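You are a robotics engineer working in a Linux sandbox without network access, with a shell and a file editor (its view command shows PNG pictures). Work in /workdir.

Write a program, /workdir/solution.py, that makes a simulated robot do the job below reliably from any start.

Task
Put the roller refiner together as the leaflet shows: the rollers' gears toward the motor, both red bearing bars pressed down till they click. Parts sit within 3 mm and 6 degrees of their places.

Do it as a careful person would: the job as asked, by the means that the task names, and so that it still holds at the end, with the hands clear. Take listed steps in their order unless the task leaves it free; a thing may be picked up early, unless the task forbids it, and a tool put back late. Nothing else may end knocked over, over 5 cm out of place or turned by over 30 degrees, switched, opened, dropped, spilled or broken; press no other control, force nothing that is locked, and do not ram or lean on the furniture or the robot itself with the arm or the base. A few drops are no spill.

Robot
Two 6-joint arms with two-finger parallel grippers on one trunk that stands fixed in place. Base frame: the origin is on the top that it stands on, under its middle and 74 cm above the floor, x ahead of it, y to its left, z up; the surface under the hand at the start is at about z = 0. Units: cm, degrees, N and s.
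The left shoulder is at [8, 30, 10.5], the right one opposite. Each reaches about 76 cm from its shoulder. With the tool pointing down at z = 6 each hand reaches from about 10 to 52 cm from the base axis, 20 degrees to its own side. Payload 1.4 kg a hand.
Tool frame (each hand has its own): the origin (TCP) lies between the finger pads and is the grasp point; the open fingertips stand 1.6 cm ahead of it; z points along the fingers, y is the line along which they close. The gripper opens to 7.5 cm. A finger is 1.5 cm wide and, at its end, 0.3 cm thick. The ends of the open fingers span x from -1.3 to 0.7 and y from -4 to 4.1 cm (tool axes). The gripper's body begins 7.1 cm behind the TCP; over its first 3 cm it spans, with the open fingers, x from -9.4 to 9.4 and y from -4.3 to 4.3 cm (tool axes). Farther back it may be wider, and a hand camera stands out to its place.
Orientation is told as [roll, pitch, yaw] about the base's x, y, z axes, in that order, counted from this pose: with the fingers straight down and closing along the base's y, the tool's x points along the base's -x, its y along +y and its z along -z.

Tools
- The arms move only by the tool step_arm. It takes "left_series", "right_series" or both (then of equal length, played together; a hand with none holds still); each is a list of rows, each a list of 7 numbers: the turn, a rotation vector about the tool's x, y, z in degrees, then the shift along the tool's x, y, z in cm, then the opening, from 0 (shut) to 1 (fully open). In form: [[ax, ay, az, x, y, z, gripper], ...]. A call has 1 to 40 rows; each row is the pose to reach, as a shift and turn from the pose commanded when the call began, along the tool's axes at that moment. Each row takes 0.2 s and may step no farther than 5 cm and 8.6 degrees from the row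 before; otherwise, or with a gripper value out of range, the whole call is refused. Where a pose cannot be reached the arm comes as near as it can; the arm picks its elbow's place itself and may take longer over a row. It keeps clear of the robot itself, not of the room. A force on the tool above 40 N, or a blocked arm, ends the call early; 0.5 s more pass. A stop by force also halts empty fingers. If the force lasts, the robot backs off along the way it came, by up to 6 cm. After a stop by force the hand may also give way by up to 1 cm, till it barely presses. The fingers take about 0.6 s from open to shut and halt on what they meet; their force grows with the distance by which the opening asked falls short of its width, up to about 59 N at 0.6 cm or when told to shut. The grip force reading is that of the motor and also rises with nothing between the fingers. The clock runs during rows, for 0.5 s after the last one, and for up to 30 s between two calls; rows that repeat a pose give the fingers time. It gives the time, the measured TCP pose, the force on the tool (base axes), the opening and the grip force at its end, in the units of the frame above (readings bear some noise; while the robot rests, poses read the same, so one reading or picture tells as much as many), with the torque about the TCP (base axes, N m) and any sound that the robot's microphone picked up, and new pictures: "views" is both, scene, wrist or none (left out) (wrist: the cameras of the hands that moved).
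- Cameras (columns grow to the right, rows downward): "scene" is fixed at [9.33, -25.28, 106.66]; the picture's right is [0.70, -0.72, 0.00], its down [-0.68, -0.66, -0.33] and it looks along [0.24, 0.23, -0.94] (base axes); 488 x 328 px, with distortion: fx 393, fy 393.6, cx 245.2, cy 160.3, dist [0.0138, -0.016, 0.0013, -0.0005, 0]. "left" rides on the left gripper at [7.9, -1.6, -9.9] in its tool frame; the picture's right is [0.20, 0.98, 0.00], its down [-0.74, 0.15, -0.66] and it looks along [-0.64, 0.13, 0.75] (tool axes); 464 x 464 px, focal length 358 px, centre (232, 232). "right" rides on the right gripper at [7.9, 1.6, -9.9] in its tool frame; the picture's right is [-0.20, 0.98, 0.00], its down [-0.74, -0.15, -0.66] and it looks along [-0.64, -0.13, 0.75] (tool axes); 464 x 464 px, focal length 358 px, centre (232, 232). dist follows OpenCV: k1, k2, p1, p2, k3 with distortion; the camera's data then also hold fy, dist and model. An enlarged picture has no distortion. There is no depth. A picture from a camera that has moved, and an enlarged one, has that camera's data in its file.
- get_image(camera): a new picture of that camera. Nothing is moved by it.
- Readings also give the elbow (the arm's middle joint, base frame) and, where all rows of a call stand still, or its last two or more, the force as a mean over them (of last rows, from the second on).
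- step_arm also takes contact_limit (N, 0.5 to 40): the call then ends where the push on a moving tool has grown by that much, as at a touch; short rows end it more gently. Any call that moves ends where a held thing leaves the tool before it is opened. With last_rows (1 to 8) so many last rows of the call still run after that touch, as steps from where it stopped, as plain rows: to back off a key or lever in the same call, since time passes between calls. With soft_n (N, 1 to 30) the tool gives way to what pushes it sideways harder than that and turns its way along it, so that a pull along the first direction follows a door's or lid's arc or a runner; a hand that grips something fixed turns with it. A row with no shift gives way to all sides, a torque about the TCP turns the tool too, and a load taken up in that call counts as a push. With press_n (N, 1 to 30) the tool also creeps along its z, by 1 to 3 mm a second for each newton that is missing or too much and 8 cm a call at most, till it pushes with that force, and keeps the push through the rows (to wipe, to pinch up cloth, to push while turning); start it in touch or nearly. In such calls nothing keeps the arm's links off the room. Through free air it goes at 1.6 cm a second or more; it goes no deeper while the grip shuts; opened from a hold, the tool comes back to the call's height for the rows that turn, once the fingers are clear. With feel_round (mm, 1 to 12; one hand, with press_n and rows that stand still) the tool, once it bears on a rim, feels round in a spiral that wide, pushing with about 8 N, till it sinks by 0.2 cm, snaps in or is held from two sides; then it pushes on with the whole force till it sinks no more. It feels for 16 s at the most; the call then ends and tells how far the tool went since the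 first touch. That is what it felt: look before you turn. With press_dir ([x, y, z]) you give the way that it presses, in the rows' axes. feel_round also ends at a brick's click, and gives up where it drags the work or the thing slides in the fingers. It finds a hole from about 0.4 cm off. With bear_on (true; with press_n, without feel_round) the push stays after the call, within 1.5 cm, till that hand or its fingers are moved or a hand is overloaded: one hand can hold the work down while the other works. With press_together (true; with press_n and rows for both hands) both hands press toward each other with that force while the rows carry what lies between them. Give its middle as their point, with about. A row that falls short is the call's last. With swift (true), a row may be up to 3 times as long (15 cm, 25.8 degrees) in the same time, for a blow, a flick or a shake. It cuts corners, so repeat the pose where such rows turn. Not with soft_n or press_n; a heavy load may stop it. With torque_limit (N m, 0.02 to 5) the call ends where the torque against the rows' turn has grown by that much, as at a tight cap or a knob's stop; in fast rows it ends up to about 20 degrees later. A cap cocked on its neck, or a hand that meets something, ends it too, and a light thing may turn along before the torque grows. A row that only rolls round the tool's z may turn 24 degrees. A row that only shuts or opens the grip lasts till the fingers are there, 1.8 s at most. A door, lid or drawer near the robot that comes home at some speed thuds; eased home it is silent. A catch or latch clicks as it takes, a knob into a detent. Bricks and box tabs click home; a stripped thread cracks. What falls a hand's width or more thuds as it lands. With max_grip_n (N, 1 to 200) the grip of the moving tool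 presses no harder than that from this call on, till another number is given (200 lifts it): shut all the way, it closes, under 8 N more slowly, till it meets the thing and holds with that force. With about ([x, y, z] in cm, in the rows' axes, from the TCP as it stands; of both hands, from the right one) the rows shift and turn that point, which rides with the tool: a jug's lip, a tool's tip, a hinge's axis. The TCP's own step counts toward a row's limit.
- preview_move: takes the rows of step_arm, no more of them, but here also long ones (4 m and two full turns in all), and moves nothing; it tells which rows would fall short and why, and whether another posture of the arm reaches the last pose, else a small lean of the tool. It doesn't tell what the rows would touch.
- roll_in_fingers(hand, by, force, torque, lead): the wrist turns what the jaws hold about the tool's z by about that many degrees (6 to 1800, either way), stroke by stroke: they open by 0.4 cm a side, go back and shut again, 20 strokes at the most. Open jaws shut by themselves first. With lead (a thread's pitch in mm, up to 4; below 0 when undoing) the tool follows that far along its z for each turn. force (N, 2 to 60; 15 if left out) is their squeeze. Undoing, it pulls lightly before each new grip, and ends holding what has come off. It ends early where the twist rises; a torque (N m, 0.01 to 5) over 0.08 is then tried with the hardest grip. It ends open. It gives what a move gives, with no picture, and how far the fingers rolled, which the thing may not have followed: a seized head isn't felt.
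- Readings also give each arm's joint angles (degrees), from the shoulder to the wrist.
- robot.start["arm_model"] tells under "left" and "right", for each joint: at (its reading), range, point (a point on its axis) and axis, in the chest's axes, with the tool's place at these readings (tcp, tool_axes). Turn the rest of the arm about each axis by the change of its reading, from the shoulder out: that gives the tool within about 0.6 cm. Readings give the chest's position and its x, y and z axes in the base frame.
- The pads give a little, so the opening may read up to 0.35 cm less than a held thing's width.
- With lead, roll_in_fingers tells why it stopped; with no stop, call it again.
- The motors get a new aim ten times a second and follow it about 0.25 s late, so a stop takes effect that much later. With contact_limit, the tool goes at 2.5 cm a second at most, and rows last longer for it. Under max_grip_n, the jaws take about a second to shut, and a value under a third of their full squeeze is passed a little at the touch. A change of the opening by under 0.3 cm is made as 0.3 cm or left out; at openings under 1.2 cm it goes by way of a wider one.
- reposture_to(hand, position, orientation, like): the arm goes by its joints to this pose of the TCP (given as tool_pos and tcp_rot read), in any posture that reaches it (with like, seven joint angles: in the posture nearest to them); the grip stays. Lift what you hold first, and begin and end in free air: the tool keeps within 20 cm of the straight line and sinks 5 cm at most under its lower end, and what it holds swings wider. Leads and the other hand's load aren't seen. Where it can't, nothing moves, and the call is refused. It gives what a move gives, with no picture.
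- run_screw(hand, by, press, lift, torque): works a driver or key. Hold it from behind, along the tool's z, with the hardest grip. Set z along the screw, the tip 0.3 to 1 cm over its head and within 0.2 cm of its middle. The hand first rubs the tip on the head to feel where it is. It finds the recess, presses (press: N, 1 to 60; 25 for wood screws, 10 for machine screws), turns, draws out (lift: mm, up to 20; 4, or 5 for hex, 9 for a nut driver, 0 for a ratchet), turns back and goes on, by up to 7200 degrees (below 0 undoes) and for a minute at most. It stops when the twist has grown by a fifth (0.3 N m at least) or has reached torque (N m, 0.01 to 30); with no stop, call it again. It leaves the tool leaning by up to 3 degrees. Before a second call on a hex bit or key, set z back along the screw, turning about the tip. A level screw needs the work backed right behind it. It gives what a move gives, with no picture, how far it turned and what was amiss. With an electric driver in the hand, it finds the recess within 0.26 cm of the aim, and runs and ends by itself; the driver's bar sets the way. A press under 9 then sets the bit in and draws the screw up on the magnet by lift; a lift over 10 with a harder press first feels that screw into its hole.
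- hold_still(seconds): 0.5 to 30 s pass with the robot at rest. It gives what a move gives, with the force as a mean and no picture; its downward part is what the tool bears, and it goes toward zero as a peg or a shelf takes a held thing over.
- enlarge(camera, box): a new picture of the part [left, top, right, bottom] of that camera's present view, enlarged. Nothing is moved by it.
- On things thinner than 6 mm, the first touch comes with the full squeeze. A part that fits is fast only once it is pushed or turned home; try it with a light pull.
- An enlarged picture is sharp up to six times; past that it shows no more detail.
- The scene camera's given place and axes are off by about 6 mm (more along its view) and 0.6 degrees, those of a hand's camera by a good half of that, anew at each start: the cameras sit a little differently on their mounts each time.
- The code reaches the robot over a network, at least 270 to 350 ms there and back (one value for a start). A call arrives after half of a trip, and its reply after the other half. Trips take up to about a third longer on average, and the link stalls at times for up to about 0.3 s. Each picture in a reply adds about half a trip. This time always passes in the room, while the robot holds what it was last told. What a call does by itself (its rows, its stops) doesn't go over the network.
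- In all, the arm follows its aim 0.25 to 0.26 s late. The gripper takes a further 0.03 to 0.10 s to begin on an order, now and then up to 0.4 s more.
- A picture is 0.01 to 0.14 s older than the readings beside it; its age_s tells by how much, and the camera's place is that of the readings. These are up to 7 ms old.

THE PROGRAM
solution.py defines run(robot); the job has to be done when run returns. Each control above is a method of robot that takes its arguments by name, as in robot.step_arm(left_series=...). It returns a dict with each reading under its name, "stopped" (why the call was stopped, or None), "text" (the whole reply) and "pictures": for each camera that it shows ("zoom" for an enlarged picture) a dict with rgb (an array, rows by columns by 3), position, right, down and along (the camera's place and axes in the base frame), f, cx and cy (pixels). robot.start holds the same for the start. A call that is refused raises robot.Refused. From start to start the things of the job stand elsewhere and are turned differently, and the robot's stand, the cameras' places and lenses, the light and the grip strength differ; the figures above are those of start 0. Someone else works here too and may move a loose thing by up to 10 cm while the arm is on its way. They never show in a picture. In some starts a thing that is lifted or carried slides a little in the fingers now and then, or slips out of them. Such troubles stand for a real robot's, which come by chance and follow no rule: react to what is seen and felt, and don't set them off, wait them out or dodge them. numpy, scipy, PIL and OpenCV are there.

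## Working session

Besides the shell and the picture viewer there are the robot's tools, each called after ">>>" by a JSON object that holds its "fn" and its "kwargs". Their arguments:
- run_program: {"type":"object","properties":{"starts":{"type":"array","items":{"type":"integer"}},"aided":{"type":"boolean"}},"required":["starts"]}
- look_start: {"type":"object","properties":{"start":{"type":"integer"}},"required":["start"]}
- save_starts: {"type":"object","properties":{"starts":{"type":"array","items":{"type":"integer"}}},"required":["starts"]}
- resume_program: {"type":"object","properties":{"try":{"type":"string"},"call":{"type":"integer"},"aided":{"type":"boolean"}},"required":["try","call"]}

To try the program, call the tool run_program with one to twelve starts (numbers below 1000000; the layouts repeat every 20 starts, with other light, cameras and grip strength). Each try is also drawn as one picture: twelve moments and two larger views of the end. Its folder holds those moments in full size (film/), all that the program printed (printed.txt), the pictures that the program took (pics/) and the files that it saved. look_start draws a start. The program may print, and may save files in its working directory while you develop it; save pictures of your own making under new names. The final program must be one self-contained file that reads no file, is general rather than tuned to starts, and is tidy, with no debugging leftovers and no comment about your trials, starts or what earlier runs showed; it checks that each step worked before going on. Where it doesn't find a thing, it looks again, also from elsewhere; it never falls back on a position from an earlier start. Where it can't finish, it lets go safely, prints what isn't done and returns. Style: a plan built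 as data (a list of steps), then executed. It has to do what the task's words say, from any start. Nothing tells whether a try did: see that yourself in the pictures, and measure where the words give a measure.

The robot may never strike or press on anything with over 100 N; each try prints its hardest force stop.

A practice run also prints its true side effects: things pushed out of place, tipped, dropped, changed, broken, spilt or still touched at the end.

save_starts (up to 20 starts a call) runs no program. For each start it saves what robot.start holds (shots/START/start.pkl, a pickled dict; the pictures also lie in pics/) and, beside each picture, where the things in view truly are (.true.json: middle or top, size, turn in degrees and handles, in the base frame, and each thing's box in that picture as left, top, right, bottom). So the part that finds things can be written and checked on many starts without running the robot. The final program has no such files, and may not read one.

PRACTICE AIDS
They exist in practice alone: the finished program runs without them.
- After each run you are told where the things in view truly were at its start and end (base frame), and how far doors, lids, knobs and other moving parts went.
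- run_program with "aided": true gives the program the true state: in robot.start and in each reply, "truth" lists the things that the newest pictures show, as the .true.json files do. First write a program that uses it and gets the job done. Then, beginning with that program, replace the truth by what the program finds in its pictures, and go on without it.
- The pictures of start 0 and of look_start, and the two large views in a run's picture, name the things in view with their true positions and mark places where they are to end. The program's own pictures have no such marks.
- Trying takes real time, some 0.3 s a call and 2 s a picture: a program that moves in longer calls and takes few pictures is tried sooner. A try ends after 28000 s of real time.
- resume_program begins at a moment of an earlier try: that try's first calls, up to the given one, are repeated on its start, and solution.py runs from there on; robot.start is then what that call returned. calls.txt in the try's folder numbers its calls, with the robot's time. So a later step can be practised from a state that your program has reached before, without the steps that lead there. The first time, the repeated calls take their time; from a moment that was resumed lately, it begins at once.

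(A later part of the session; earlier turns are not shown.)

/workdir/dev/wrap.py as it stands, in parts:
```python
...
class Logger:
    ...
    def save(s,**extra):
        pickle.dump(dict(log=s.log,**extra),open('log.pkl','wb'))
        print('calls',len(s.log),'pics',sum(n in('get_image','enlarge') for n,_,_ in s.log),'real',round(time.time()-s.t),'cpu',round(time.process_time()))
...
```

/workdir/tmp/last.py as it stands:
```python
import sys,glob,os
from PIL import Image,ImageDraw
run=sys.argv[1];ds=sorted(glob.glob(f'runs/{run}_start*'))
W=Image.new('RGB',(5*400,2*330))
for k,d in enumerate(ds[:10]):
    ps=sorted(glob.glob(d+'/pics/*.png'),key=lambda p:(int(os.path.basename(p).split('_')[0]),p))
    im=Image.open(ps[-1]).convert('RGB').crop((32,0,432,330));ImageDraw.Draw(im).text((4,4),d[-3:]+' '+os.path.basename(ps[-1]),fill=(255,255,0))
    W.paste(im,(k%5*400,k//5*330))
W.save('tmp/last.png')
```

```bash
cd /workdir; python3 tmp/last.py 037; for s in 432 434 437 439; do echo == $s; cat runs/037_start$s/printed.txt | grep -n setback; ls runs/037_start$s/pics | wc -l; done; tail -130 runs/037_start434/calls.txt | awk '{printf "%s:%s:%s ", $1,$2,$4} END{print ""}'
```

```text
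== 432
11:  setback: the fingers didn't close on the hopper as they should
12:  setback: the hopper isn't where it was
324
== 434
9:  setback: the bar needs a new grip
13:  setback: the right arm was stopped: stopped in row 11 (right hand): the held thing left the tool; the commanded pose is now the measured one
314
== 437
12:  setback: the chute needs a new grip
13:  setback: the chute lies a little differently
14:  setback: the chute lies a little differently
15:  setback: the chute lies a little differently
16:  setback: the chute isn't where it was
338
== 439
9:  setback: the bar isn't where it was
10:  setback: the fingers didn't close on the bar as they should
11:  setback: the bar isn't where it was
12:  setback: the bar needs a new grip
318
479:1015.2:preview_move 480:1022.0:step_arm 481:1022.5:preview_move 482:1024.0:step_arm 483:1026.0:step_arm 484:1028.9:step_arm 485:1029.3:get_image 486:1030.9:step_arm 487:1033.9:step_arm 488:1035.6:step_arm 489:1036.9:step_arm 490:1041.8:step_arm 491:1046.6:step_arm 492:1048.5:step_arm 493:1049.3:preview_move 494:1054.6:step_arm 495:1055.1:get_image 496:1058.4:step_arm 497:1061.2:step_arm 498:1061.6:get_image 499:1063.4:step_arm 500:1066.3:step_arm 501:1068.8:step_arm 502:1070.5:step_arm 503:1070.8:get_image 504:1074.0:step_arm 505:1074.4:get_image 506:1076.0:preview_move 507:1080.7:step_arm 508:1081.9:step_arm 509:1084.9:step_arm 510:1087.6:preview_move 511:1092.9:step_arm 512:1093.3:get_image 513:1093.8:get_image 514:1098.7:step_arm 515:1101.7:step_arm 516:1103.4:step_arm 517:1105.1:step_arm 518:1105.5:get_image 519:1106.1:get_image 520:1108.6:step_arm 521:1110.3:step_arm 522:1111.9:step_arm 523:1112.4:get_image 524:1112.9:get_image 525:1115.3:step_arm 526:1116.9:step_arm 527:1118.8:step_arm 528:1119.2:get_image 529:1119.9:get_image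 530:1121.8:preview_move 531:1127.3:step_arm 532:1127.7:preview_move 533:1133.1:step_arm 534:1133.5:get_image 535:1136.6:step_arm 536:1139.5:step_arm 537:1139.9:get_image 538:1141.9:step_arm 539:1144.8:step_arm 540:1147.7:step_arm 541:1150.7:step_arm 542:1153.2:step_arm 543:1154.9:step_arm 544:1155.3:get_image 545:1159.2:step_arm 546:1160.5:step_arm 547:1161.7:reposture_to 548:1163.0:step_arm 549:1164.7:step_arm 550:1167.1:step_arm 551:1168.3:reposture_to 552:1169.0:preview_move 553:1172.3:step_arm 554:1172.6:get_image 555:1173.3:preview_move 556:1178.7:step_arm 557:1179.1:get_image 558:1186.3:preview_move 559:1192.8:step_arm 560:1193.2:get_image 561:1196.5:step_arm 562:1199.5:step_arm 563:1199.9:get_image 564:1201.9:step_arm 565:1204.7:step_arm 566:1207.7:step_arm 567:1210.2:step_arm 568:1211.9:step_arm 569:1212.3:get_image 570:1215.7:step_arm 571:1216.1:get_image 572:1217.6:preview_move 573:1221.7:step_arm 574:1223.0:step_arm 575:1226.0:step_arm 576:1228.0:preview_move 577:1234.7:step_arm 578:1235.1:get_image 579:1235.7:get_image 580:1240.0:step_arm 581:1243.0:step_arm 582:1244.7:step_arm 583:1246.4:step_arm 584:1248.2:step_arm 585:1250.0:step_arm 586:1250.4:get_image 587:1250.9:get_image 588:1253.3:step_arm 589:1256.3:step_arm 590:1259.3:step_arm 591:1261.0:step_arm 592:1262.7:step_arm 593:1263.2:get_image 594:1263.8:get_image 595:1266.7:step_arm 596:1268.4:step_arm 597:1270.2:step_arm 598:1270.7:get_image 599:1271.2:get_image 600:1273.7:step_arm 601:1275.4:step_arm 602:1278.1:step_arm 603:1278.5:get_image 604:1279.1:get_image 605:1280.6:preview_move 606:1287.2:step_arm 607:1287.6:preview_move 608:1291.1:step_arm 
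```

View /workdir/tmp/last.png

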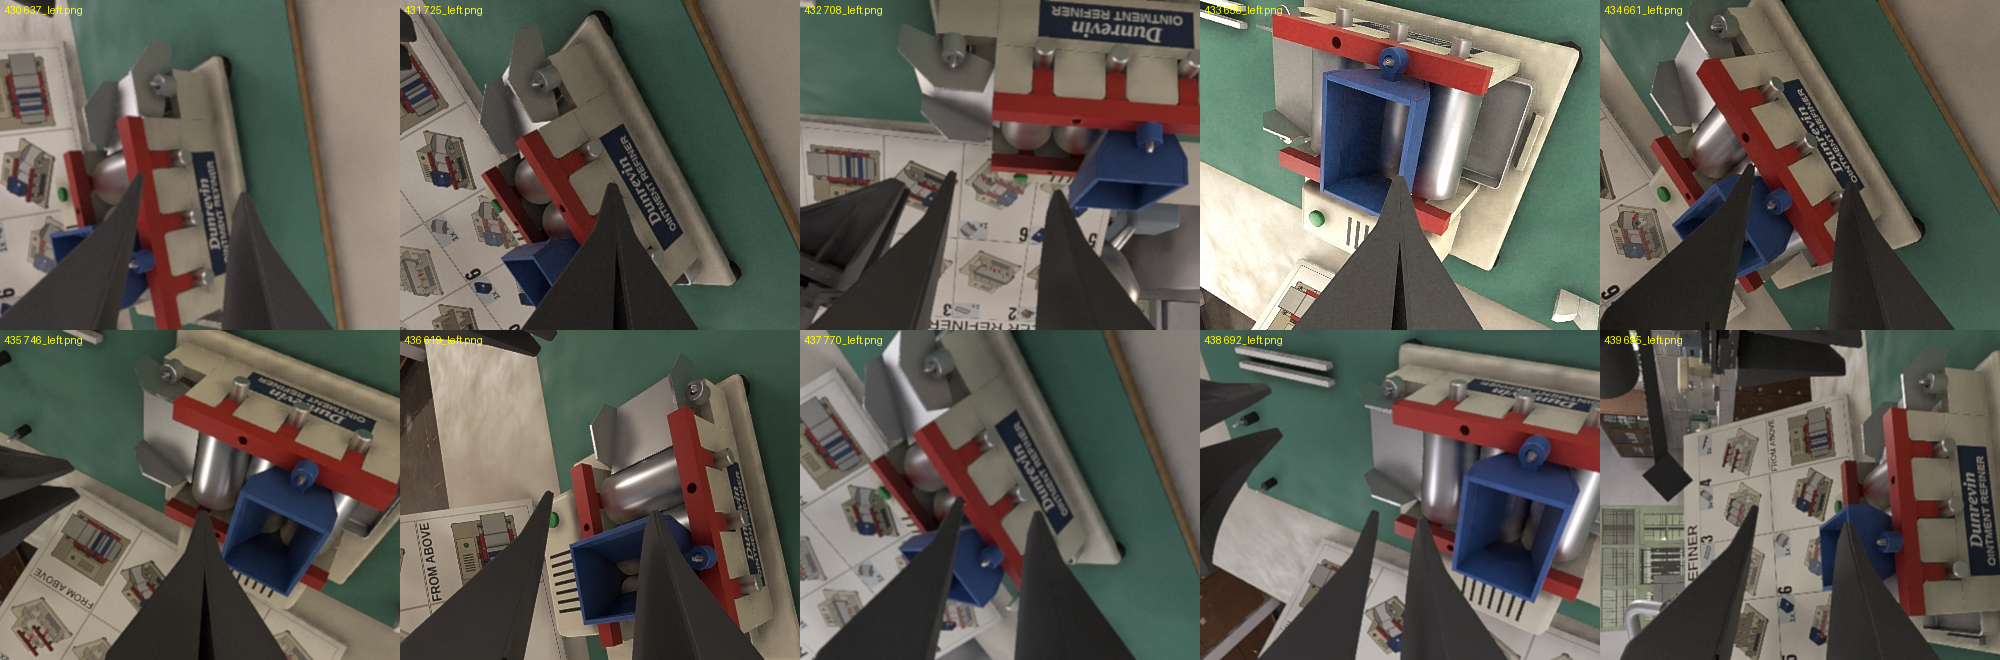

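```bash
cd /workdir && cat > tmp/seq.py <<'EOF'
import sys,glob,os
from PIL import Image,ImageDraw
run,lo,hi,cam=sys.argv[1],int(sys.argv[2]),int(sys.argv[3]),sys.argv[4]
fs=[f for f in sorted(glob.glob(f'runs/{run}/pics/*.png')) if lo<=int(os.path.basename(f).split('_')[0])<=hi and cam in f]
S=250;C=8;R=(len(fs)+C-1)//C
im=Image.new('RGB',(S*C,S*R))
for k,f in enumerate(fs):
    t=Image.open(f).convert('RGB').resize((S,S));ImageDraw.Draw(t).text((3,3),os.path.basename(f),fill='yellow');im.paste(t,(k%C*S,k//C*S))
im.save(sys.argv[5]);print(len(fs))
EOF
ls runs/037_start434/pics/*.png | tail -32 | xargs -n1 basename | tr '\n' ' '; python3 tmp/seq.py 037_start434 575 640 right tmp/a.png; python3 tmp/seq.py 037_start437 590 745 right tmp/b.png; grep -n -i -E "#.*(start|trial|run [0-9]|layout|debug|todo)|\"\"\".*(trial|layout|debug|todo)" solution.py; grep -n -E "open\(|pickle|np\.load|imread|imwrite|truth|print\(" solution.py; sed -n 1,30p solution.py
```

```text
538_right.png 548_right.png 551_right.png 556_right.png 558_right.png 566_right.png 567_left.png 572_right.png 573_left.png 577_right.png 578_left.png 582_right.png 583_left.png 588_right.png 591_right.png 599_right.png 609_right.png 612_right.png 615_right.png 618_right.png 625_right.png 627_right.png 634_right.png 635_left.png 642_right.png 643_left.png 649_right.png 650_left.png 654_right.png 655_left.png 660_right.png 661_left.png 12
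20
2169:            print("  setback:", setback)
2176:        print("Step:", text)
2180:            print("Not done:", "; ".join(step[0] for step in PLAN[k:]))
2182:    print("The refiner is put together.")
"""Puts the roller refiner together with two arms and their hand cameras.

The job is the list PLAN at the end of this file, in the leaflet's order: pan,
rollers, bearing bars, hopper, chute. Every part has a model of convex solids.
Parts are found by fitting the models' edges to the pictures; a grasp is steered
by the hand's own camera, an insertion by the cameras of both hands. Lengths are
in cm and angles in degrees; a pose is a 4 x 4 matrix.
"""
import contextlib
import copy
import functools
import itertools
import re
from dataclasses import dataclass

import cv2
import numpy as np
from scipy.linalg import eigvalsh
from scipy.optimize import least_squares
from scipy.spatial import ConvexHull
from scipy.spatial.distance import cdist
from scipy.spatial.transform import Rotation

X, Y, Z = 0, 1, 2
norm = np.linalg.norm


class Setback(Exception):
    """Something didn't go as planned; the step may be tried again."""
```

View /workdir/tmp/a.png

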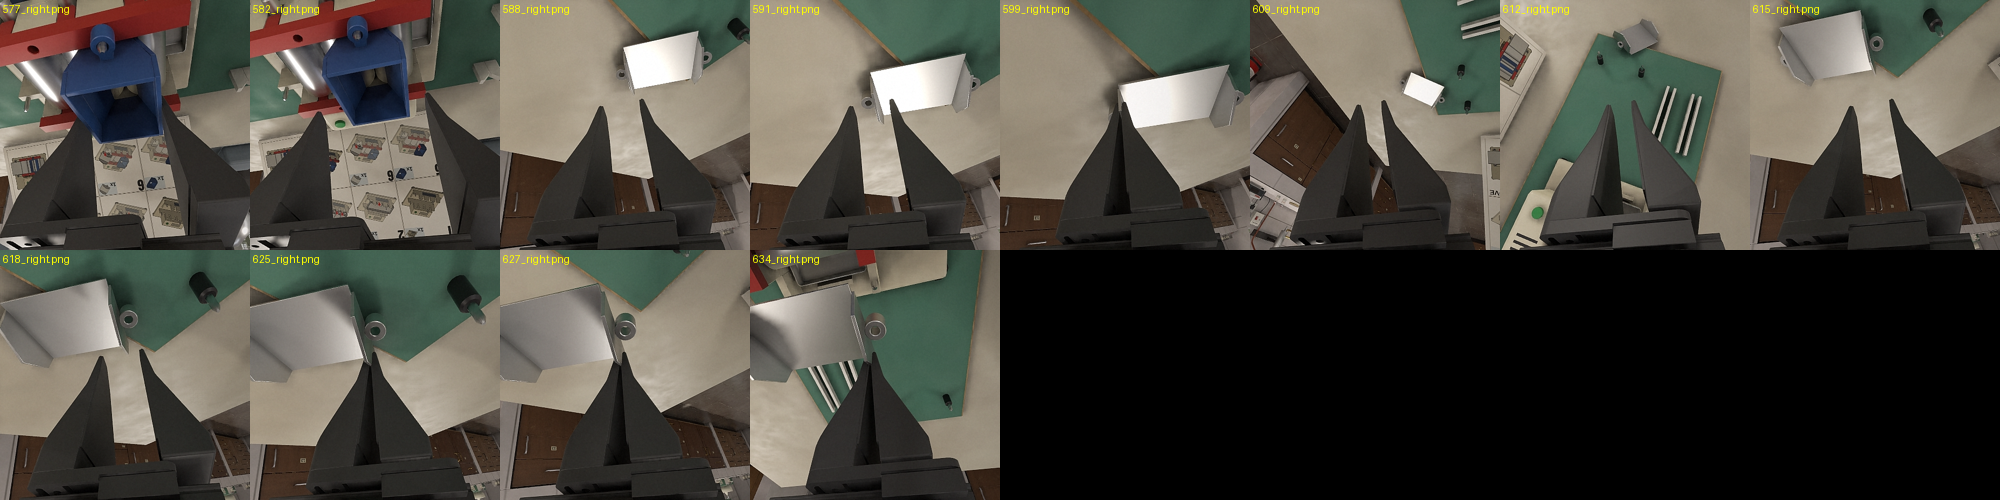

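View /workdir/tmp/b.png

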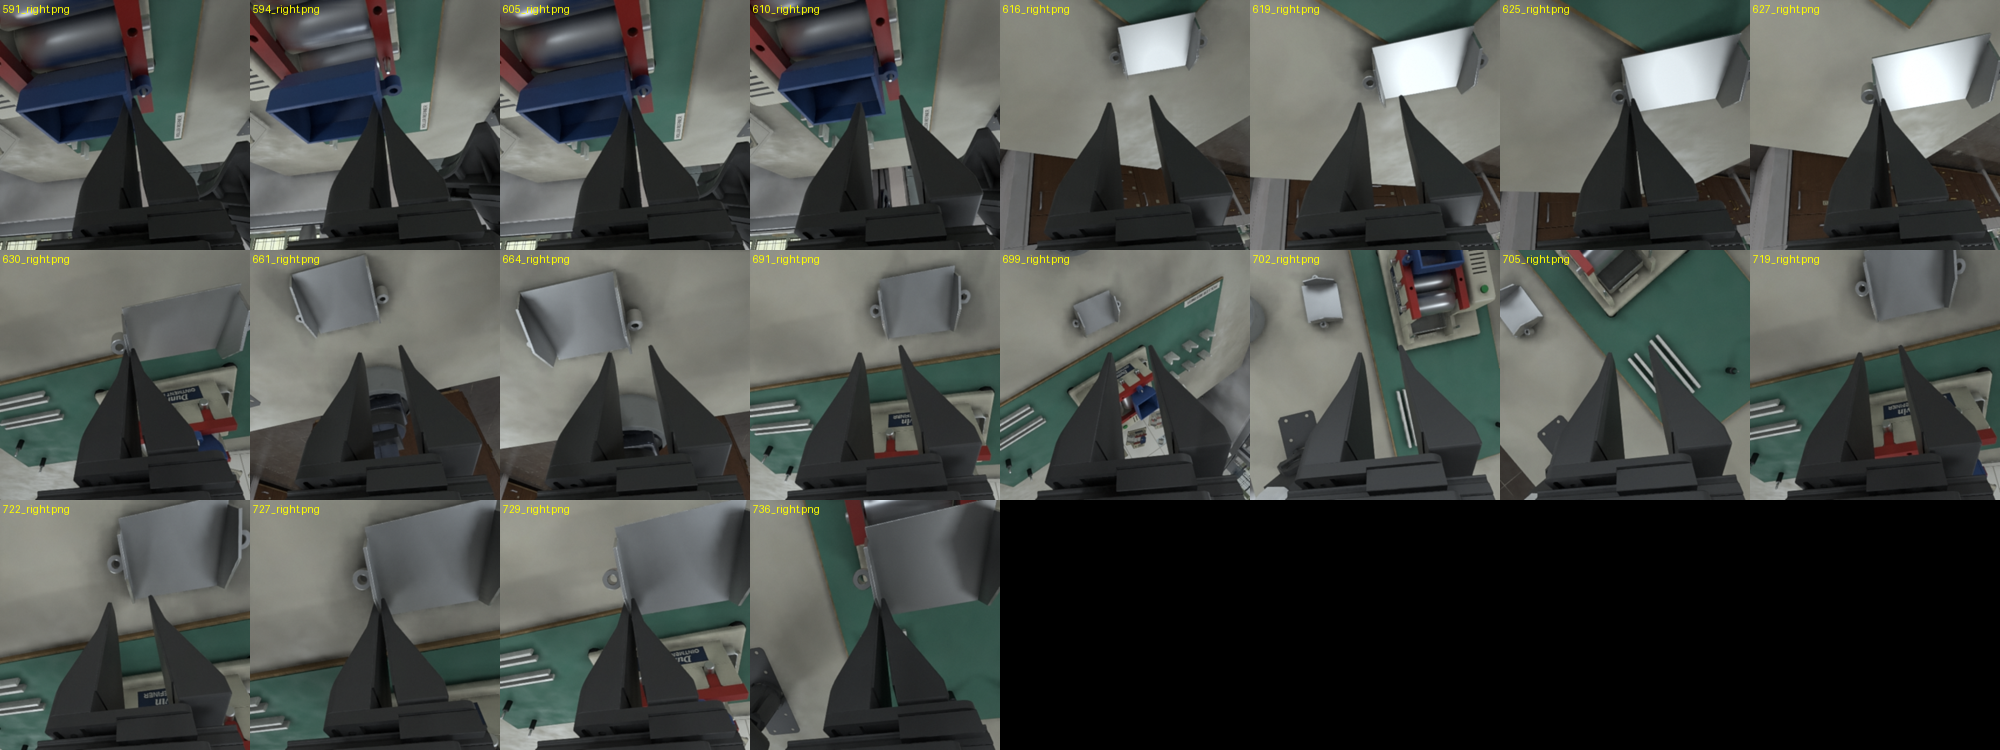

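>>> {"fn": "run_program", "kwargs": {"starts": [440,441,442,443,444,445,446,447,448,449]}}

```text
start 440: the program ran to its end; ended at 3632 s after 2096 calls; force stops 0; side effects: none; picture: runs/038_start440/film.png
truly, at the start (base frame, cm): drip pan middle [30.3, 23.0, 1.7], turned -90.0 degrees; refiner roller middle [42.6, 16.0, 4.0], turned -90.0 degrees; refiner roller middle [42.6, 23.0, 4.0], turned -90.0 degrees; refiner roller middle [42.6, 30.0, 4.0], turned -90.0 degrees; feed hopper middle [45.2, -21.7, 3.0], turned -66.0 degrees; take-off chute middle [49.5, -39.2, 1.7], turned 82.0 degrees; bearing bar middle [36.3, -25.3, 1.5], turned -99.0 degrees; bearing bar middle [15.2, -9.2, 0.6], turned -123.0 degrees; roller refiner middle [38.1, -2.1, 6.2], turned -90.0 degrees; roller kit board middle [37.5, -2.5, 2.2], turned -90.0 degrees; refiner leaflet middle [65.5, 1.2, 13.3], turned -93.0 degrees
truly, at the end (base frame, cm): drip pan middle [35.1, -1.5, 3.1], turned -90.0 degrees; refiner roller middle [35.3, -5.6, 6.5], turned -90.0 degrees; refiner roller middle [35.3, -1.5, 6.5], turned -90.0 degrees; refiner roller middle [35.2, 2.7, 6.5], turned -90.0 degrees; feed hopper middle [35.0, 0.6, 10.8], turned -90.0 degrees; take-off chute middle [35.0, -10.9, 6.2], turned -90.0 degrees; bearing bar middle [30.6, -1.5, 8.6], turned 90.0 degrees; bearing bar middle [39.4, -1.5, 8.6], turned 90.0 degrees
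Step: look over the table
  setback: the left camera doesn't show its fingers
  setback: the left camera doesn't show its fingers
  setback: the left camera doesn't show its fingers
  setback: the left camera doesn't show its fingers
  setback: the left camera doesn't show its fingers
  setback: the left camera doesn't show its fingers
  setback: the left camera doesn't show its fingers
  setback: the left camera doesn't show its fingers
  setback: the left camera doesn't show its fingers
  setback: the left camera doesn't show its fingers
  setback: the left camera doesn't show its fingers
  setback: the left camera doesn't show its fingers
Step: set the pan between the walls
  setback: the pan isn't where it was
Step: lay a roller into the slots on the chute's side
Step: lay a roller into the middle slots
Step: lay a roller into the last slots
Step: set a bar on the motor's wall
Step: press that bar till it clicks
Step: set a bar on the front wall
Step: press that bar till it clicks
Step: set the hopper on the tall pins
Step: set the chute on the low pins
Step: take the hands away
The refiner is put together.

start 441: the program ran to its end; ended at 1304 s after 621 calls; force stops 0; side effects: none; picture: runs/038_start441/film.png
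truly, at the start (base frame, cm): drip pan middle [21.1, 12.7, 1.4], turned -92.0 degrees; refiner roller middle [42.6, 6.0, 4.0], turned -90.0 degrees; refiner roller middle [42.6, 13.0, 4.0], turned -90.0 degrees; refiner roller middle [42.6, 20.0, 4.0], turned -90.0 degrees; feed hopper middle [54.4, -29.5, 2.2], turned 0.0 degrees; take-off chute middle [45.3, -50.6, 1.6], turned -37.0 degrees; bearing bar middle [32.5, -36.5, 2.4], turned -90.0 degrees; bearing bar middle [21.5, -43.1, 1.2], turned -126.0 degrees; roller refiner middle [38.1, -12.1, 6.2], turned -90.0 degrees; roller kit board middle [37.5, -12.5, 2.2], turned -90.0 degrees
truly, at the end (base frame, cm): drip pan middle [35.1, -11.5, 3.1], turned 90.0 degrees; refiner roller middle [35.1, -15.6, 6.5], turned -90.0 degrees; refiner roller middle [35.1, -7.4, 6.5], turned -90.0 degrees; refiner roller middle [35.2, -11.6, 6.5], turned -90.0 degrees; feed hopper middle [35.0, -9.4, 10.8], turned 90.0 degrees; take-off chute middle [35.1, -21.0, 6.2], turned -90.0 degrees; bearing bar middle [39.4, -11.5, 8.6], turned 90.0 degrees; bearing bar middle [30.6, -11.5, 8.6], turned -90.0 degrees; roller refiner middle [38.1, -12.1, 6.2], turned -90.0 degrees; roller kit board middle [37.5, -12.5, 2.2], turned -90.0 degrees
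Step: look over the table
Step: set the pan between the walls
Step: lay a roller into the slots on the chute's side
Step: lay a roller into the middle slots
Step: lay a roller into the last slots
Step: set a bar on the motor's wall
Step: press that bar till it clicks
Step: set a bar on the front wall
Step: press that bar till it clicks
Step: set the hopper on the tall pins
Step: set the chute on the low pins
Step: take the hands away
The refiner is put together.

start 442: the program ran to its end; ended at 1176 s after 577 calls; force stops 0; side effects: none; picture: runs/038_start442/film.png
truly, at the start (base frame, cm): drip pan middle [19.3, 10.0, 1.7], turned -136.0 degrees; refiner roller middle [37.6, 6.0, 4.0], turned -90.0 degrees; refiner roller middle [37.6, 13.0, 4.0], turned -90.0 degrees; refiner roller middle [37.6, 20.0, 4.0], turned -90.0 degrees; feed hopper middle [36.1, -33.5, 3.0], turned 16.0 degrees; take-off chute middle [46.1, -48.7, 1.6], turned -31.0 degrees; bearing bar middle [31.6, -50.2, 1.6], turned 27.0 degrees; bearing bar middle [18.5, -39.8, 1.5], turned -78.0 degrees; roller refiner middle [33.1, -12.1, 6.2], turned -90.0 degrees; refiner leaflet middle [60.3, -7.8, 13.3], turned -89.0 degrees; roller kit board middle [32.5, -12.5, 2.2], turned -90.0 degrees
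truly, at the end (base frame, cm): drip pan middle [30.1, -11.4, 3.1], turned -89.0 degrees; refiner roller middle [30.2, -15.5, 6.5], turned -90.0 degrees; refiner roller middle [30.3, -11.6, 6.5], turned -90.0 degrees; refiner roller middle [30.2, -7.5, 6.5], turned -90.0 degrees; feed hopper middle [30.0, -9.5, 10.8], turned 90.0 degrees; take-off chute middle [30.0, -20.9, 6.2], turned -90.0 degrees; bearing bar middle [34.4, -11.5, 8.6], turned 90.0 degrees; bearing bar middle [25.6, -11.5, 8.6], turned 90.0 degrees; roller refiner middle [33.1, -12.1, 6.2], turned -90.0 degrees; roller kit board middle [32.5, -12.5, 2.2], turned -90.0 degrees
Step: look over the table
Step: set the pan between the walls
Step: lay a roller into the slots on the chute's side
Step: lay a roller into the middle slots
Step: lay a roller into the last slots
Step: set a bar on the motor's wall
Step: press that bar till it clicks
Step: set a bar on the front wall
Step: press that bar till it clicks
Step: set the hopper on the tall pins
Step: set the chute on the low pins
Step: take the hands away
The refiner is put together.

start 443: the program ran to its end; ended at 1330 s after 641 calls; force stops 0; side effects: none; picture: runs/038_start443/film.png
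truly, at the start (base frame, cm): drip pan middle [20.2, 18.4, 1.5], turned -25.0 degrees; refiner roller middle [42.6, 16.0, 4.0], turned -90.0 degrees; refiner roller middle [42.6, 23.0, 4.0], turned -90.0 degrees; refiner roller middle [42.6, 30.0, 4.0], turned -90.0 degrees; feed hopper middle [42.3, -23.6, 3.0], turned -26.0 degrees; take-off chute middle [46.2, -37.6, 2.6], turned -75.0 degrees; bearing bar middle [34.7, -34.2, 1.5], turned -117.0 degrees; bearing bar middle [15.2, -10.9, 0.6], turned -97.0 degrees; roller refiner middle [38.1, -2.1, 6.2], turned -90.0 degrees; roller kit board middle [37.5, -2.5, 2.2], turned -90.0 degrees; refiner leaflet middle [66.7, -9.5, 13.3], turned -97.0 degrees
truly, at the end (base frame, cm): drip pan middle [35.1, -1.5, 3.1], turned 90.0 degrees; refiner roller middle [35.2, -5.7, 6.5], turned -90.0 degrees; refiner roller middle [35.1, 2.6, 6.5], turned -90.0 degrees; refiner roller middle [35.2, -1.6, 6.5], turned -90.0 degrees; feed hopper middle [35.0, 0.6, 10.8], turned -90.0 degrees; take-off chute middle [35.0, -11.0, 6.2], turned -90.0 degrees; bearing bar middle [39.4, -1.5, 8.6], turned 90.0 degrees; bearing bar middle [30.6, -1.5, 8.6], turned 90.0 degrees
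Step: look over the table
Step: set the pan between the walls
Step: lay a roller into the slots on the chute's side
Step: lay a roller into the middle slots
Step: lay a roller into the last slots
Step: set a bar on the motor's wall
Step: press that bar till it clicks
Step: set a bar on the front wall
Step: press that bar till it clicks
Step: set the hopper on the tall pins
Step: set the chute on the low pins
Step: take the hands away
The refiner is put together.

start 444: the program ran to its end; ended at 1400 s after 699 calls; force stops 0; side effects: none; picture: runs/038_start444/film.png
truly, at the start (base frame, cm): drip pan middle [21.5, 21.8, 1.4], turned 98.0 degrees; refiner roller middle [42.6, 16.0, 4.0], turned -90.0 degrees; refiner roller middle [42.6, 23.0, 4.0], turned -90.0 degrees; refiner roller middle [42.6, 30.0, 4.0], turned -90.0 degrees; feed hopper middle [47.0, -21.4, 3.0], turned 16.0 degrees; take-off chute middle [41.2, -36.6, 2.7], turned -56.0 degrees; bearing bar middle [32.5, -26.5, 2.4], turned -90.0 degrees; bearing bar middle [22.6, -26.0, 1.2], turned 101.0 degrees; roller refiner middle [38.1, -2.1, 6.2], turned -90.0 degrees; roller kit board middle [37.5, -2.5, 2.2], turned -90.0 degrees; refiner leaflet middle [68.0, -8.2, 13.3], turned -88.0 degrees
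truly, at the end (base frame, cm): drip pan middle [35.1, -1.4, 3.1], turned 90.0 degrees; refiner roller middle [35.2, -1.6, 6.5], turned -90.0 degrees; refiner roller middle [35.1, 2.6, 6.5], turned -90.0 degrees; refiner roller middle [35.3, -5.7, 6.5], turned -90.0 degrees; feed hopper middle [35.0, 0.5, 10.8], turned 90.0 degrees; take-off chute middle [35.0, -10.9, 6.2], turned -90.0 degrees; bearing bar middle [39.4, -1.5, 8.6], turned -90.0 degrees; bearing bar middle [30.6, -1.5, 8.6], turned 90.0 degrees
Step: look over the table
  setback: the right camera doesn't show its fingers
Step: set the pan between the walls
Step: lay a roller into the slots on the chute's side
Step: lay a roller into the middle slots
Step: lay a roller into the last slots
Step: set a bar on the motor's wall
Step: press that bar till it clicks
Step: set a bar on the front wall
Step: press that bar till it clicks
Step: set the hopper on the tall pins
Step: set the chute on the low pins
  setback: the chute isn't where it was
Step: take the hands away
The refiner is put together.

start 445: the program ran to its end; ended at 1396 s after 677 calls; force stops 0; side effects: none; picture: runs/038_start445/film.png
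truly, at the start (base frame, cm): drip pan middle [24.5, 26.7, 1.7], turned -118.0 degrees; refiner roller middle [42.6, 21.0, 4.0], turned -90.0 degrees; refiner roller middle [42.6, 28.0, 4.0], turned -90.0 degrees; refiner roller middle [42.6, 35.0, 4.0], turned -90.0 degrees; feed hopper middle [43.5, -16.5, 3.0], turned -90.0 degrees; take-off chute middle [52.2, -34.0, 1.5], turned -137.0 degrees; bearing bar middle [48.9, -22.6, 1.5], turned 5.0 degrees; bearing bar middle [12.5, -12.4, 0.6], turned 136.0 degrees; roller refiner middle [38.1, 2.9, 6.2], turned -90.0 degrees; roller kit board middle [37.5, 2.5, 2.2], turned -90.0 degrees; refiner leaflet middle [66.3, 8.7, 13.3], turned -88.0 degrees
truly, at the end (base frame, cm): drip pan middle [35.2, 3.6, 3.1], turned -90.0 degrees; refiner roller middle [35.2, -0.7, 6.5], turned -90.0 degrees; refiner roller middle [35.3, 3.4, 6.5], turned -90.0 degrees; refiner roller middle [35.3, 7.5, 6.5], turned -90.0 degrees; feed hopper middle [35.0, 5.6, 10.8], turned -90.0 degrees; take-off chute middle [35.0, -5.9, 6.2], turned -90.0 degrees; bearing bar middle [30.6, 3.5, 8.6], turned -90.0 degrees; bearing bar middle [39.4, 3.5, 8.6], turned 90.0 degrees
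Step: look over the table
Step: set the pan between the walls
Step: lay a roller into the slots on the chute's side
Step: lay a roller into the middle slots
Step: lay a roller into the last slots
Step: set a bar on the motor's wall
Step: press that bar till it clicks
Step: set a bar on the front wall
  setback: the right arm was stopped: stopped in row 5 (right hand): the held thing left the tool; the commanded pose is now the measured one
  setback: the fingers didn't close on the bar as they should
  setback: the bar isn't where it was
Step: press that bar till it clicks
Step: set the hopper on the tall pins
Step: set the chute on the low pins
Step: take the hands away
The refiner is put together.

start 446: the program ran to its end; ended at 1125 s after 552 calls; force stops 0; side effects: none; picture: runs/038_start446/film.png
truly, at the start (base frame, cm): drip pan middle [20.5, 17.7, 1.7], turned 158.0 degrees; refiner roller middle [37.6, 16.0, 4.0], turned -90.0 degrees; refiner roller middle [37.6, 23.0, 4.0], turned -90.0 degrees; refiner roller middle [37.6, 30.0, 4.0], turned -90.0 degrees; feed hopper middle [45.8, -21.8, 3.0], turned -29.0 degrees; take-off chute middle [37.3, -41.5, 1.5], turned 38.0 degrees; bearing bar middle [30.2, -32.2, 1.5], turned -90.0 degrees; bearing bar middle [18.3, -13.9, 1.5], turned 92.0 degrees; roller refiner middle [33.1, -2.1, 6.2], turned -90.0 degrees; roller kit board middle [32.5, -2.5, 2.2], turned -90.0 degrees; refiner leaflet middle [64.4, -5.9, 13.3], turned -89.0 degrees
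truly, at the end (base frame, cm): drip pan middle [30.1, -1.5, 3.1], turned -90.0 degrees; refiner roller middle [30.2, -5.6, 6.5], turned -90.0 degrees; refiner roller middle [30.2, -1.5, 6.5], turned -90.0 degrees; refiner roller middle [30.2, 2.6, 6.5], turned -90.0 degrees; feed hopper middle [30.0, 0.5, 10.8], turned -90.0 degrees; take-off chute middle [30.0, -10.9, 6.2], turned -90.0 degrees; bearing bar middle [34.4, -1.5, 8.6], turned 90.0 degrees; bearing bar middle [25.6, -1.5, 8.6], turned 90.0 degrees
Step: look over the table
Step: set the pan between the walls
Step: lay a roller into the slots on the chute's side
Step: lay a roller into the middle slots
Step: lay a roller into the last slots
Step: set a bar on the motor's wall
Step: press that bar till it clicks
Step: set a bar on the front wall
Step: press that bar till it clicks
Step: set the hopper on the tall pins
Step: set the chute on the low pins
Step: take the hands away
The refiner is put together.

start 447: the program ran to its end; ended at 1302 s after 623 calls; force stops 0; side effects: none; picture: runs/038_start447/film.png
truly, at the start (base frame, cm): drip pan middle [19.5, 17.5, 1.4], turned -30.0 degrees; refiner roller middle [42.6, 16.0, 4.0], turned -90.0 degrees; refiner roller middle [42.6, 23.0, 4.0], turned -90.0 degrees; refiner roller middle [42.6, 30.0, 4.0], turned -90.0 degrees; feed hopper middle [39.8, -20.9, 3.0], turned -14.0 degrees; take-off chute middle [49.3, -40.9, 1.6], turned -25.0 degrees; bearing bar middle [32.5, -26.5, 2.4], turned -90.0 degrees; bearing bar middle [29.4, -37.1, 1.5], turned -17.0 degrees; roller refiner middle [38.1, -2.1, 6.2], turned -90.0 degrees; roller kit board middle [37.5, -2.5, 2.2], turned -90.0 degrees; refiner leaflet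 middle [65.3, -0.9, 13.3], turned -89.0 degrees
truly, at the end (base frame, cm): drip pan middle [34.9, -1.5, 3.1], turned 89.0 degrees; refiner roller middle [35.1, -5.6, 6.5], turned -90.0 degrees; refiner roller middle [35.2, -1.4, 6.5], turned -90.0 degrees; refiner roller middle [35.3, 2.6, 6.5], turned -90.0 degrees; feed hopper middle [35.0, 0.6, 10.8], turned -90.0 degrees; take-off chute middle [35.0, -10.9, 6.2], turned -90.0 degrees; bearing bar middle [39.4, -1.5, 8.6], turned -90.0 degrees; bearing bar middle [30.6, -1.5, 8.6], turned 90.0 degrees
Step: look over the table
Step: set the pan between the walls
Step: lay a roller into the slots on the chute's side
Step: lay a roller into the middle slots
Step: lay a roller into the last slots
Step: set a bar on the motor's wall
Step: press that bar till it clicks
Step: set a bar on the front wall
Step: press that bar till it clicks
Step: set the hopper on the tall pins
Step: set the chute on the low pins
Step: take the hands away
The refiner is put together.

start 448: the program ran to its end; ended at 1424 s after 692 calls; force stops 0; side effects: none; picture: runs/038_start448/film.png
truly, at the start (base frame, cm): drip pan middle [24.7, 26.8, 1.7], turned -85.0 degrees; refiner roller middle [42.6, 21.0, 4.0], turned -90.0 degrees; refiner roller middle [42.6, 28.0, 4.0], turned -90.0 degrees; refiner roller middle [42.6, 35.0, 4.0], turned -90.0 degrees; feed hopper middle [41.6, -18.1, 3.0], turned 95.0 degrees; take-off chute middle [52.7, -26.5, 1.4], turned -175.0 degrees; bearing bar middle [43.9, -36.0, 1.3], turned 11.0 degrees; bearing bar middle [16.9, -5.4, 0.6], turned 58.0 degrees; roller refiner middle [38.1, 2.9, 6.2], turned -90.0 degrees; roller kit board middle [37.5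, 2.5, 2.2], turned -90.0 degrees; refiner leaflet middle [67.0, 9.2, 13.3], turned -86.0 degrees
truly, at the end (base frame, cm): drip pan middle [35.1, 3.4, 3.1], turned 90.0 degrees; refiner roller middle [35.3, 3.4, 6.5], turned -90.0 degrees; refiner roller middle [35.2, -0.6, 6.5], turned -90.0 degrees; feed hopper middle [35.0, 5.6, 10.8], turned 90.0 degrees; take-off chute middle [35.1, -6.0, 6.2], turned -90.0 degrees; bearing bar middle [30.6, 3.5, 8.6], turned 90.0 degrees; bearing bar middle [39.4, 3.5, 8.6], turned 90.0 degrees
Step: look over the table
Step: set the pan between the walls
  setback: the left arm falls short
Step: lay a roller into the slots on the chute's side
Step: lay a roller into the middle slots
Step: lay a roller into the last slots
Step: set a bar on the motor's wall
Step: press that bar till it clicks
Step: set a bar on the front wall
Step: press that bar till it clicks
Step: set the hopper on the tall pins
Step: set the chute on the low pins
Step: take the hands away
The refiner is put together.

start 449: the program ran to its end; ended at 1184 s after 583 calls; force stops 0; side effects: none; picture: runs/038_start449/film.png
truly, at the start (base frame, cm): drip pan middle [27.5, 19.7, 1.7], turned -99.0 degrees; refiner roller middle [42.6, 16.0, 4.0], turned -90.0 degrees; refiner roller middle [42.6, 23.0, 4.0], turned -90.0 degrees; refiner roller middle [42.6, 30.0, 4.0], turned -90.0 degrees; feed hopper middle [40.6, -19.4, 3.0], turned 57.0 degrees; take-off chute middle [50.5, -39.0, 1.7], turned 93.0 degrees; bearing bar middle [32.5, -26.5, 2.4], turned -90.0 degrees; bearing bar middle [20.9, -10.5, 1.2], turned -153.0 degrees; roller refiner middle [38.1, -2.1, 6.2], turned -90.0 degrees; roller kit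 board middle [37.5, -2.5, 2.2], turned -90.0 degrees; refiner leaflet middle [65.6, -7.7, 13.3], turned -85.0 degrees; basket kit board middle [34.2, 21.1, -27.8], turned -90.0 degrees
truly, at the end (base frame, cm): drip pan middle [35.1, -1.5, 3.1], turned -89.0 degrees; refiner roller middle [35.2, 2.7, 6.5], turned -90.0 degrees; refiner roller middle [35.1, -5.6, 6.5], turned -90.0 degrees; refiner roller middle [35.2, -1.6, 6.5], turned -90.0 degrees; feed hopper middle [35.0, 0.5, 10.8], turned 90.0 degrees; take-off chute middle [35.0, -10.9, 6.2], turned -90.0 degrees; bearing bar middle [39.4, -1.5, 8.6], turned -90.0 degrees; bearing bar middle [30.6, -1.5, 8.6], turned -90.0 degrees
Step: look over the table
Step: set the pan between the walls
  setback: the pan isn't where it was
Step: lay a roller into the slots on the chute's side
Step: lay a roller into the middle slots
Step: lay a roller into the last slots
Step: set a bar on the motor's wall
Step: press that bar till it clicks
Step: set a bar on the front wall
Step: press that bar till it clicks
Step: set the hopper on the tall pins
Step: set the chute on the low pins
Step: take the hands away
The refiner is put together.
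```

```bash
cd /workdir; cat dev/src/50_calibration.py; python3 tmp/last.py 038; ls runs/038_start440/pics | head -90 | tr '\n' ' '; cat runs/038_start440/pics/$(ls runs/038_start440/pics | grep json | sed -n 8p)
```

```text
# ------------------------------------------------------------- calibration

REFINER, BOARD = refiner_shape(), board_shape()


def calibrate_mount(arm, views):
    """Only the fingers stay sharp in the mean of many pictures; they show how the camera sits."""
    def rims(view, shape, T, others):
        outline = view.outline(shape, T, others, 3000)
        return outline[outline.rim & (carry(inv(T), outline.points)[:, Z] > -5.8)]

    mean = copy.copy(views[0])
    mean.rgb, mean.fingers = np.exp(sum(view.log for view in views) / len(views)) - 20, []
    fingers = Shape([(corners + (0, side * mean.opening / 2, 0), "black")
                     for side in FINGERS for corners in FINGERS[side].solids], gap=0.08)
    fit = track([mean], fingers, arm.tool(mean.q), leeway(0.4, 0.3), reach=16, outline=rims)
    if fit.score < 0.4:
        raise Setback(f"the {arm.name} camera doesn't show its fingers")
    arm.mount = inv(fit.pose) @ mean.camera


def find_board(views):
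    """Roughly where the refiner stands: it is the bare patch in the middle of the green board."""
    points = grid((-10, 80), (-80, 60), 1, BOARD_TOP)
    green, count = mosaic(views, lambda view: view.paint("green"), points)
    green = np.pad((green - 0.5) * np.minimum(count, 1), 45)
    best, near = (-np.inf, None), grid((-45, 46), (-45, 46), 1, 0)
    for yaw in np.arange(-90, 90, 2):
        x, y = np.abs(np.moveaxis(near @ spin(Z, yaw)[:3, :2], 2, 0))
        pattern = np.select([(x < 9) & (y < 10), (x < 14) & (y < 38), (x < 19) & (y < 43)], [-1, 1, -1])
        scores = cv2.matchTemplate(green, pattern.astype(np.float32), cv2.TM_CCORR)
        if scores.max() > best[0]:
            best = scores.max(), shift(*points[np.unravel_index(scores.argmax(), scores.shape)]) @ spin(Z, yaw)
    if best[0] < 400:
        raise Setback("the green board isn't in sight")
    return [best[1] @ spin(Z, yaw) @ shift(*-BOARD.middle[:2]) for yaw in (0, 180)]


def sight_refiner(view, T, reach):
    turns = np.array([0, -4, 4, -8, 8][:1 + 2 * (reach // 30)])
    return sight(view, REFINER, T @ spin(Z, turns), reach, leeway(3, 1))


def calibrate(arms, sightings, refiner):
    """Finds the joints' offsets that make all views agree; gives the refiner's pose."""
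    def apply(x):
        for arm, own in zip(arms, x[3:].reshape(2, 9)):
            arm.set_errors(own[:6], own[6:])
        return shift(x[0], x[1]) @ refiner @ spin(Z, x[2])

    def misfit(x):
        T, errors = apply(x), []
        for view, seen in sightings:
            error = inv(T) @ view.arm.tool(view.q) @ view.arm.mount @ seen
            errors += [turn_of(error) / 0.3, (carry(error, [REFINER.middle])[0] - REFINER.middle) / 0.12]
        return np.concatenate(errors + [x[3:] / np.tile([0.5, 0.3, 0.8, 3, 2, 2.5, 0.2, 0.2, 0.15], 2)])

    return apply(least_squares(misfit, np.zeros(21), loss="soft_l1").x)


def find_leaflet(views, refiner):
    """The middle of the leaflet's foot, or None: only on its own plane do the views of its print agree."""
    face = carry(spin(Y, LEAFLET_LEAN - 90), grid((0, 30), (-36, 36), 0.6, 0))
    prints, best, found = [], 300, None
    for view in views:
        grey = view.log.mean(2)
        detail = cv2.GaussianBlur(grey, (0, 0), 3) - cv2.GaussianBlur(grey, (0, 0), 9)
        prints.append((view, np.tanh(10 * detail) * cv2.erode(view.free, np.ones((21, 21)))))
    for x, yaw in itertools.product(np.arange(16, 30, 0.6), np.arange(-12, 13, 2)):
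        foot = refiner @ shift(x=x) @ spin(Z, yaw)
        seen = np.array([sample(image, view.pixels(carry(foot, face))) for view, image in prints])
        agreement = (seen.sum(0) ** 2 - (seen ** 2).sum(0)) / (np.count_nonzero(seen, axis=0) + 1)
        windows = np.convolve(agreement.sum(0), np.ones(70), "same")
        if windows.max() > best:
            best, found = windows.max(), foot @ shift(y=face[0, windows.argmax(), Y])
    return found
000_left.json 000_left.png 000_right.json 000_right.png 000_scene.json 000_scene.png 011_right.json 011_right.png 014_right.json 014_right.png 018_right.json 018_right.png 021_right.json 021_right.png 025_right.json 025_right.png 029_right.json 029_right.png 032_right.json 032_right.png 036_right.json 036_right.png 039_right.json 039_right.png 048_right.json 048_right.png 052_right.json 052_right.png 055_right.json 055_right.png 061_right.json 061_right.png 068_left.json 068_left.png 071_left.json 071_left.png 075_left.json 075_left.png 078_left.json 078_left.png 082_left.json 082_left.png 086_left.json 086_left.png 092_left.json 092_left.png 098_right.json 098_right.png 1000_left.json 1000_left.png 1003_left.json 1003_left.png 1006_left.json 1006_left.png 1009_left.json 1009_left.png 1014_left.json 1014_left.png 1028_right.json 1028_right.png 102_right.json 102_right.png 1031_right.json 1031_right.png 1034_right.json 1034_right.png 1037_right.json 1037_right.png 1040_right.json 1040_right.png 1043_right.json 1043_right.png 1046_right.json 1046_right.png 1049_right.json 1049_right.png 1052_right.json 1052_right.png 1055_right.json 1055_right.png 1058_right.json 1058_right.png 105_right.json 105_right.png 1061_right.json 1061_right.png 1064_right.json 1064_right.png 1069_left.json 1069_left.png {"position": [21.27, -40.85, 30.45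], "right": [0.2755, -0.9272, 0.2536], "down": [-0.9331, -0.1945, 0.3025], "along": [-0.2312, -0.32, -0.9188], "f": 358.1, "cx": 232.0, "cy": 232.0, "age_s": 0.038}
```

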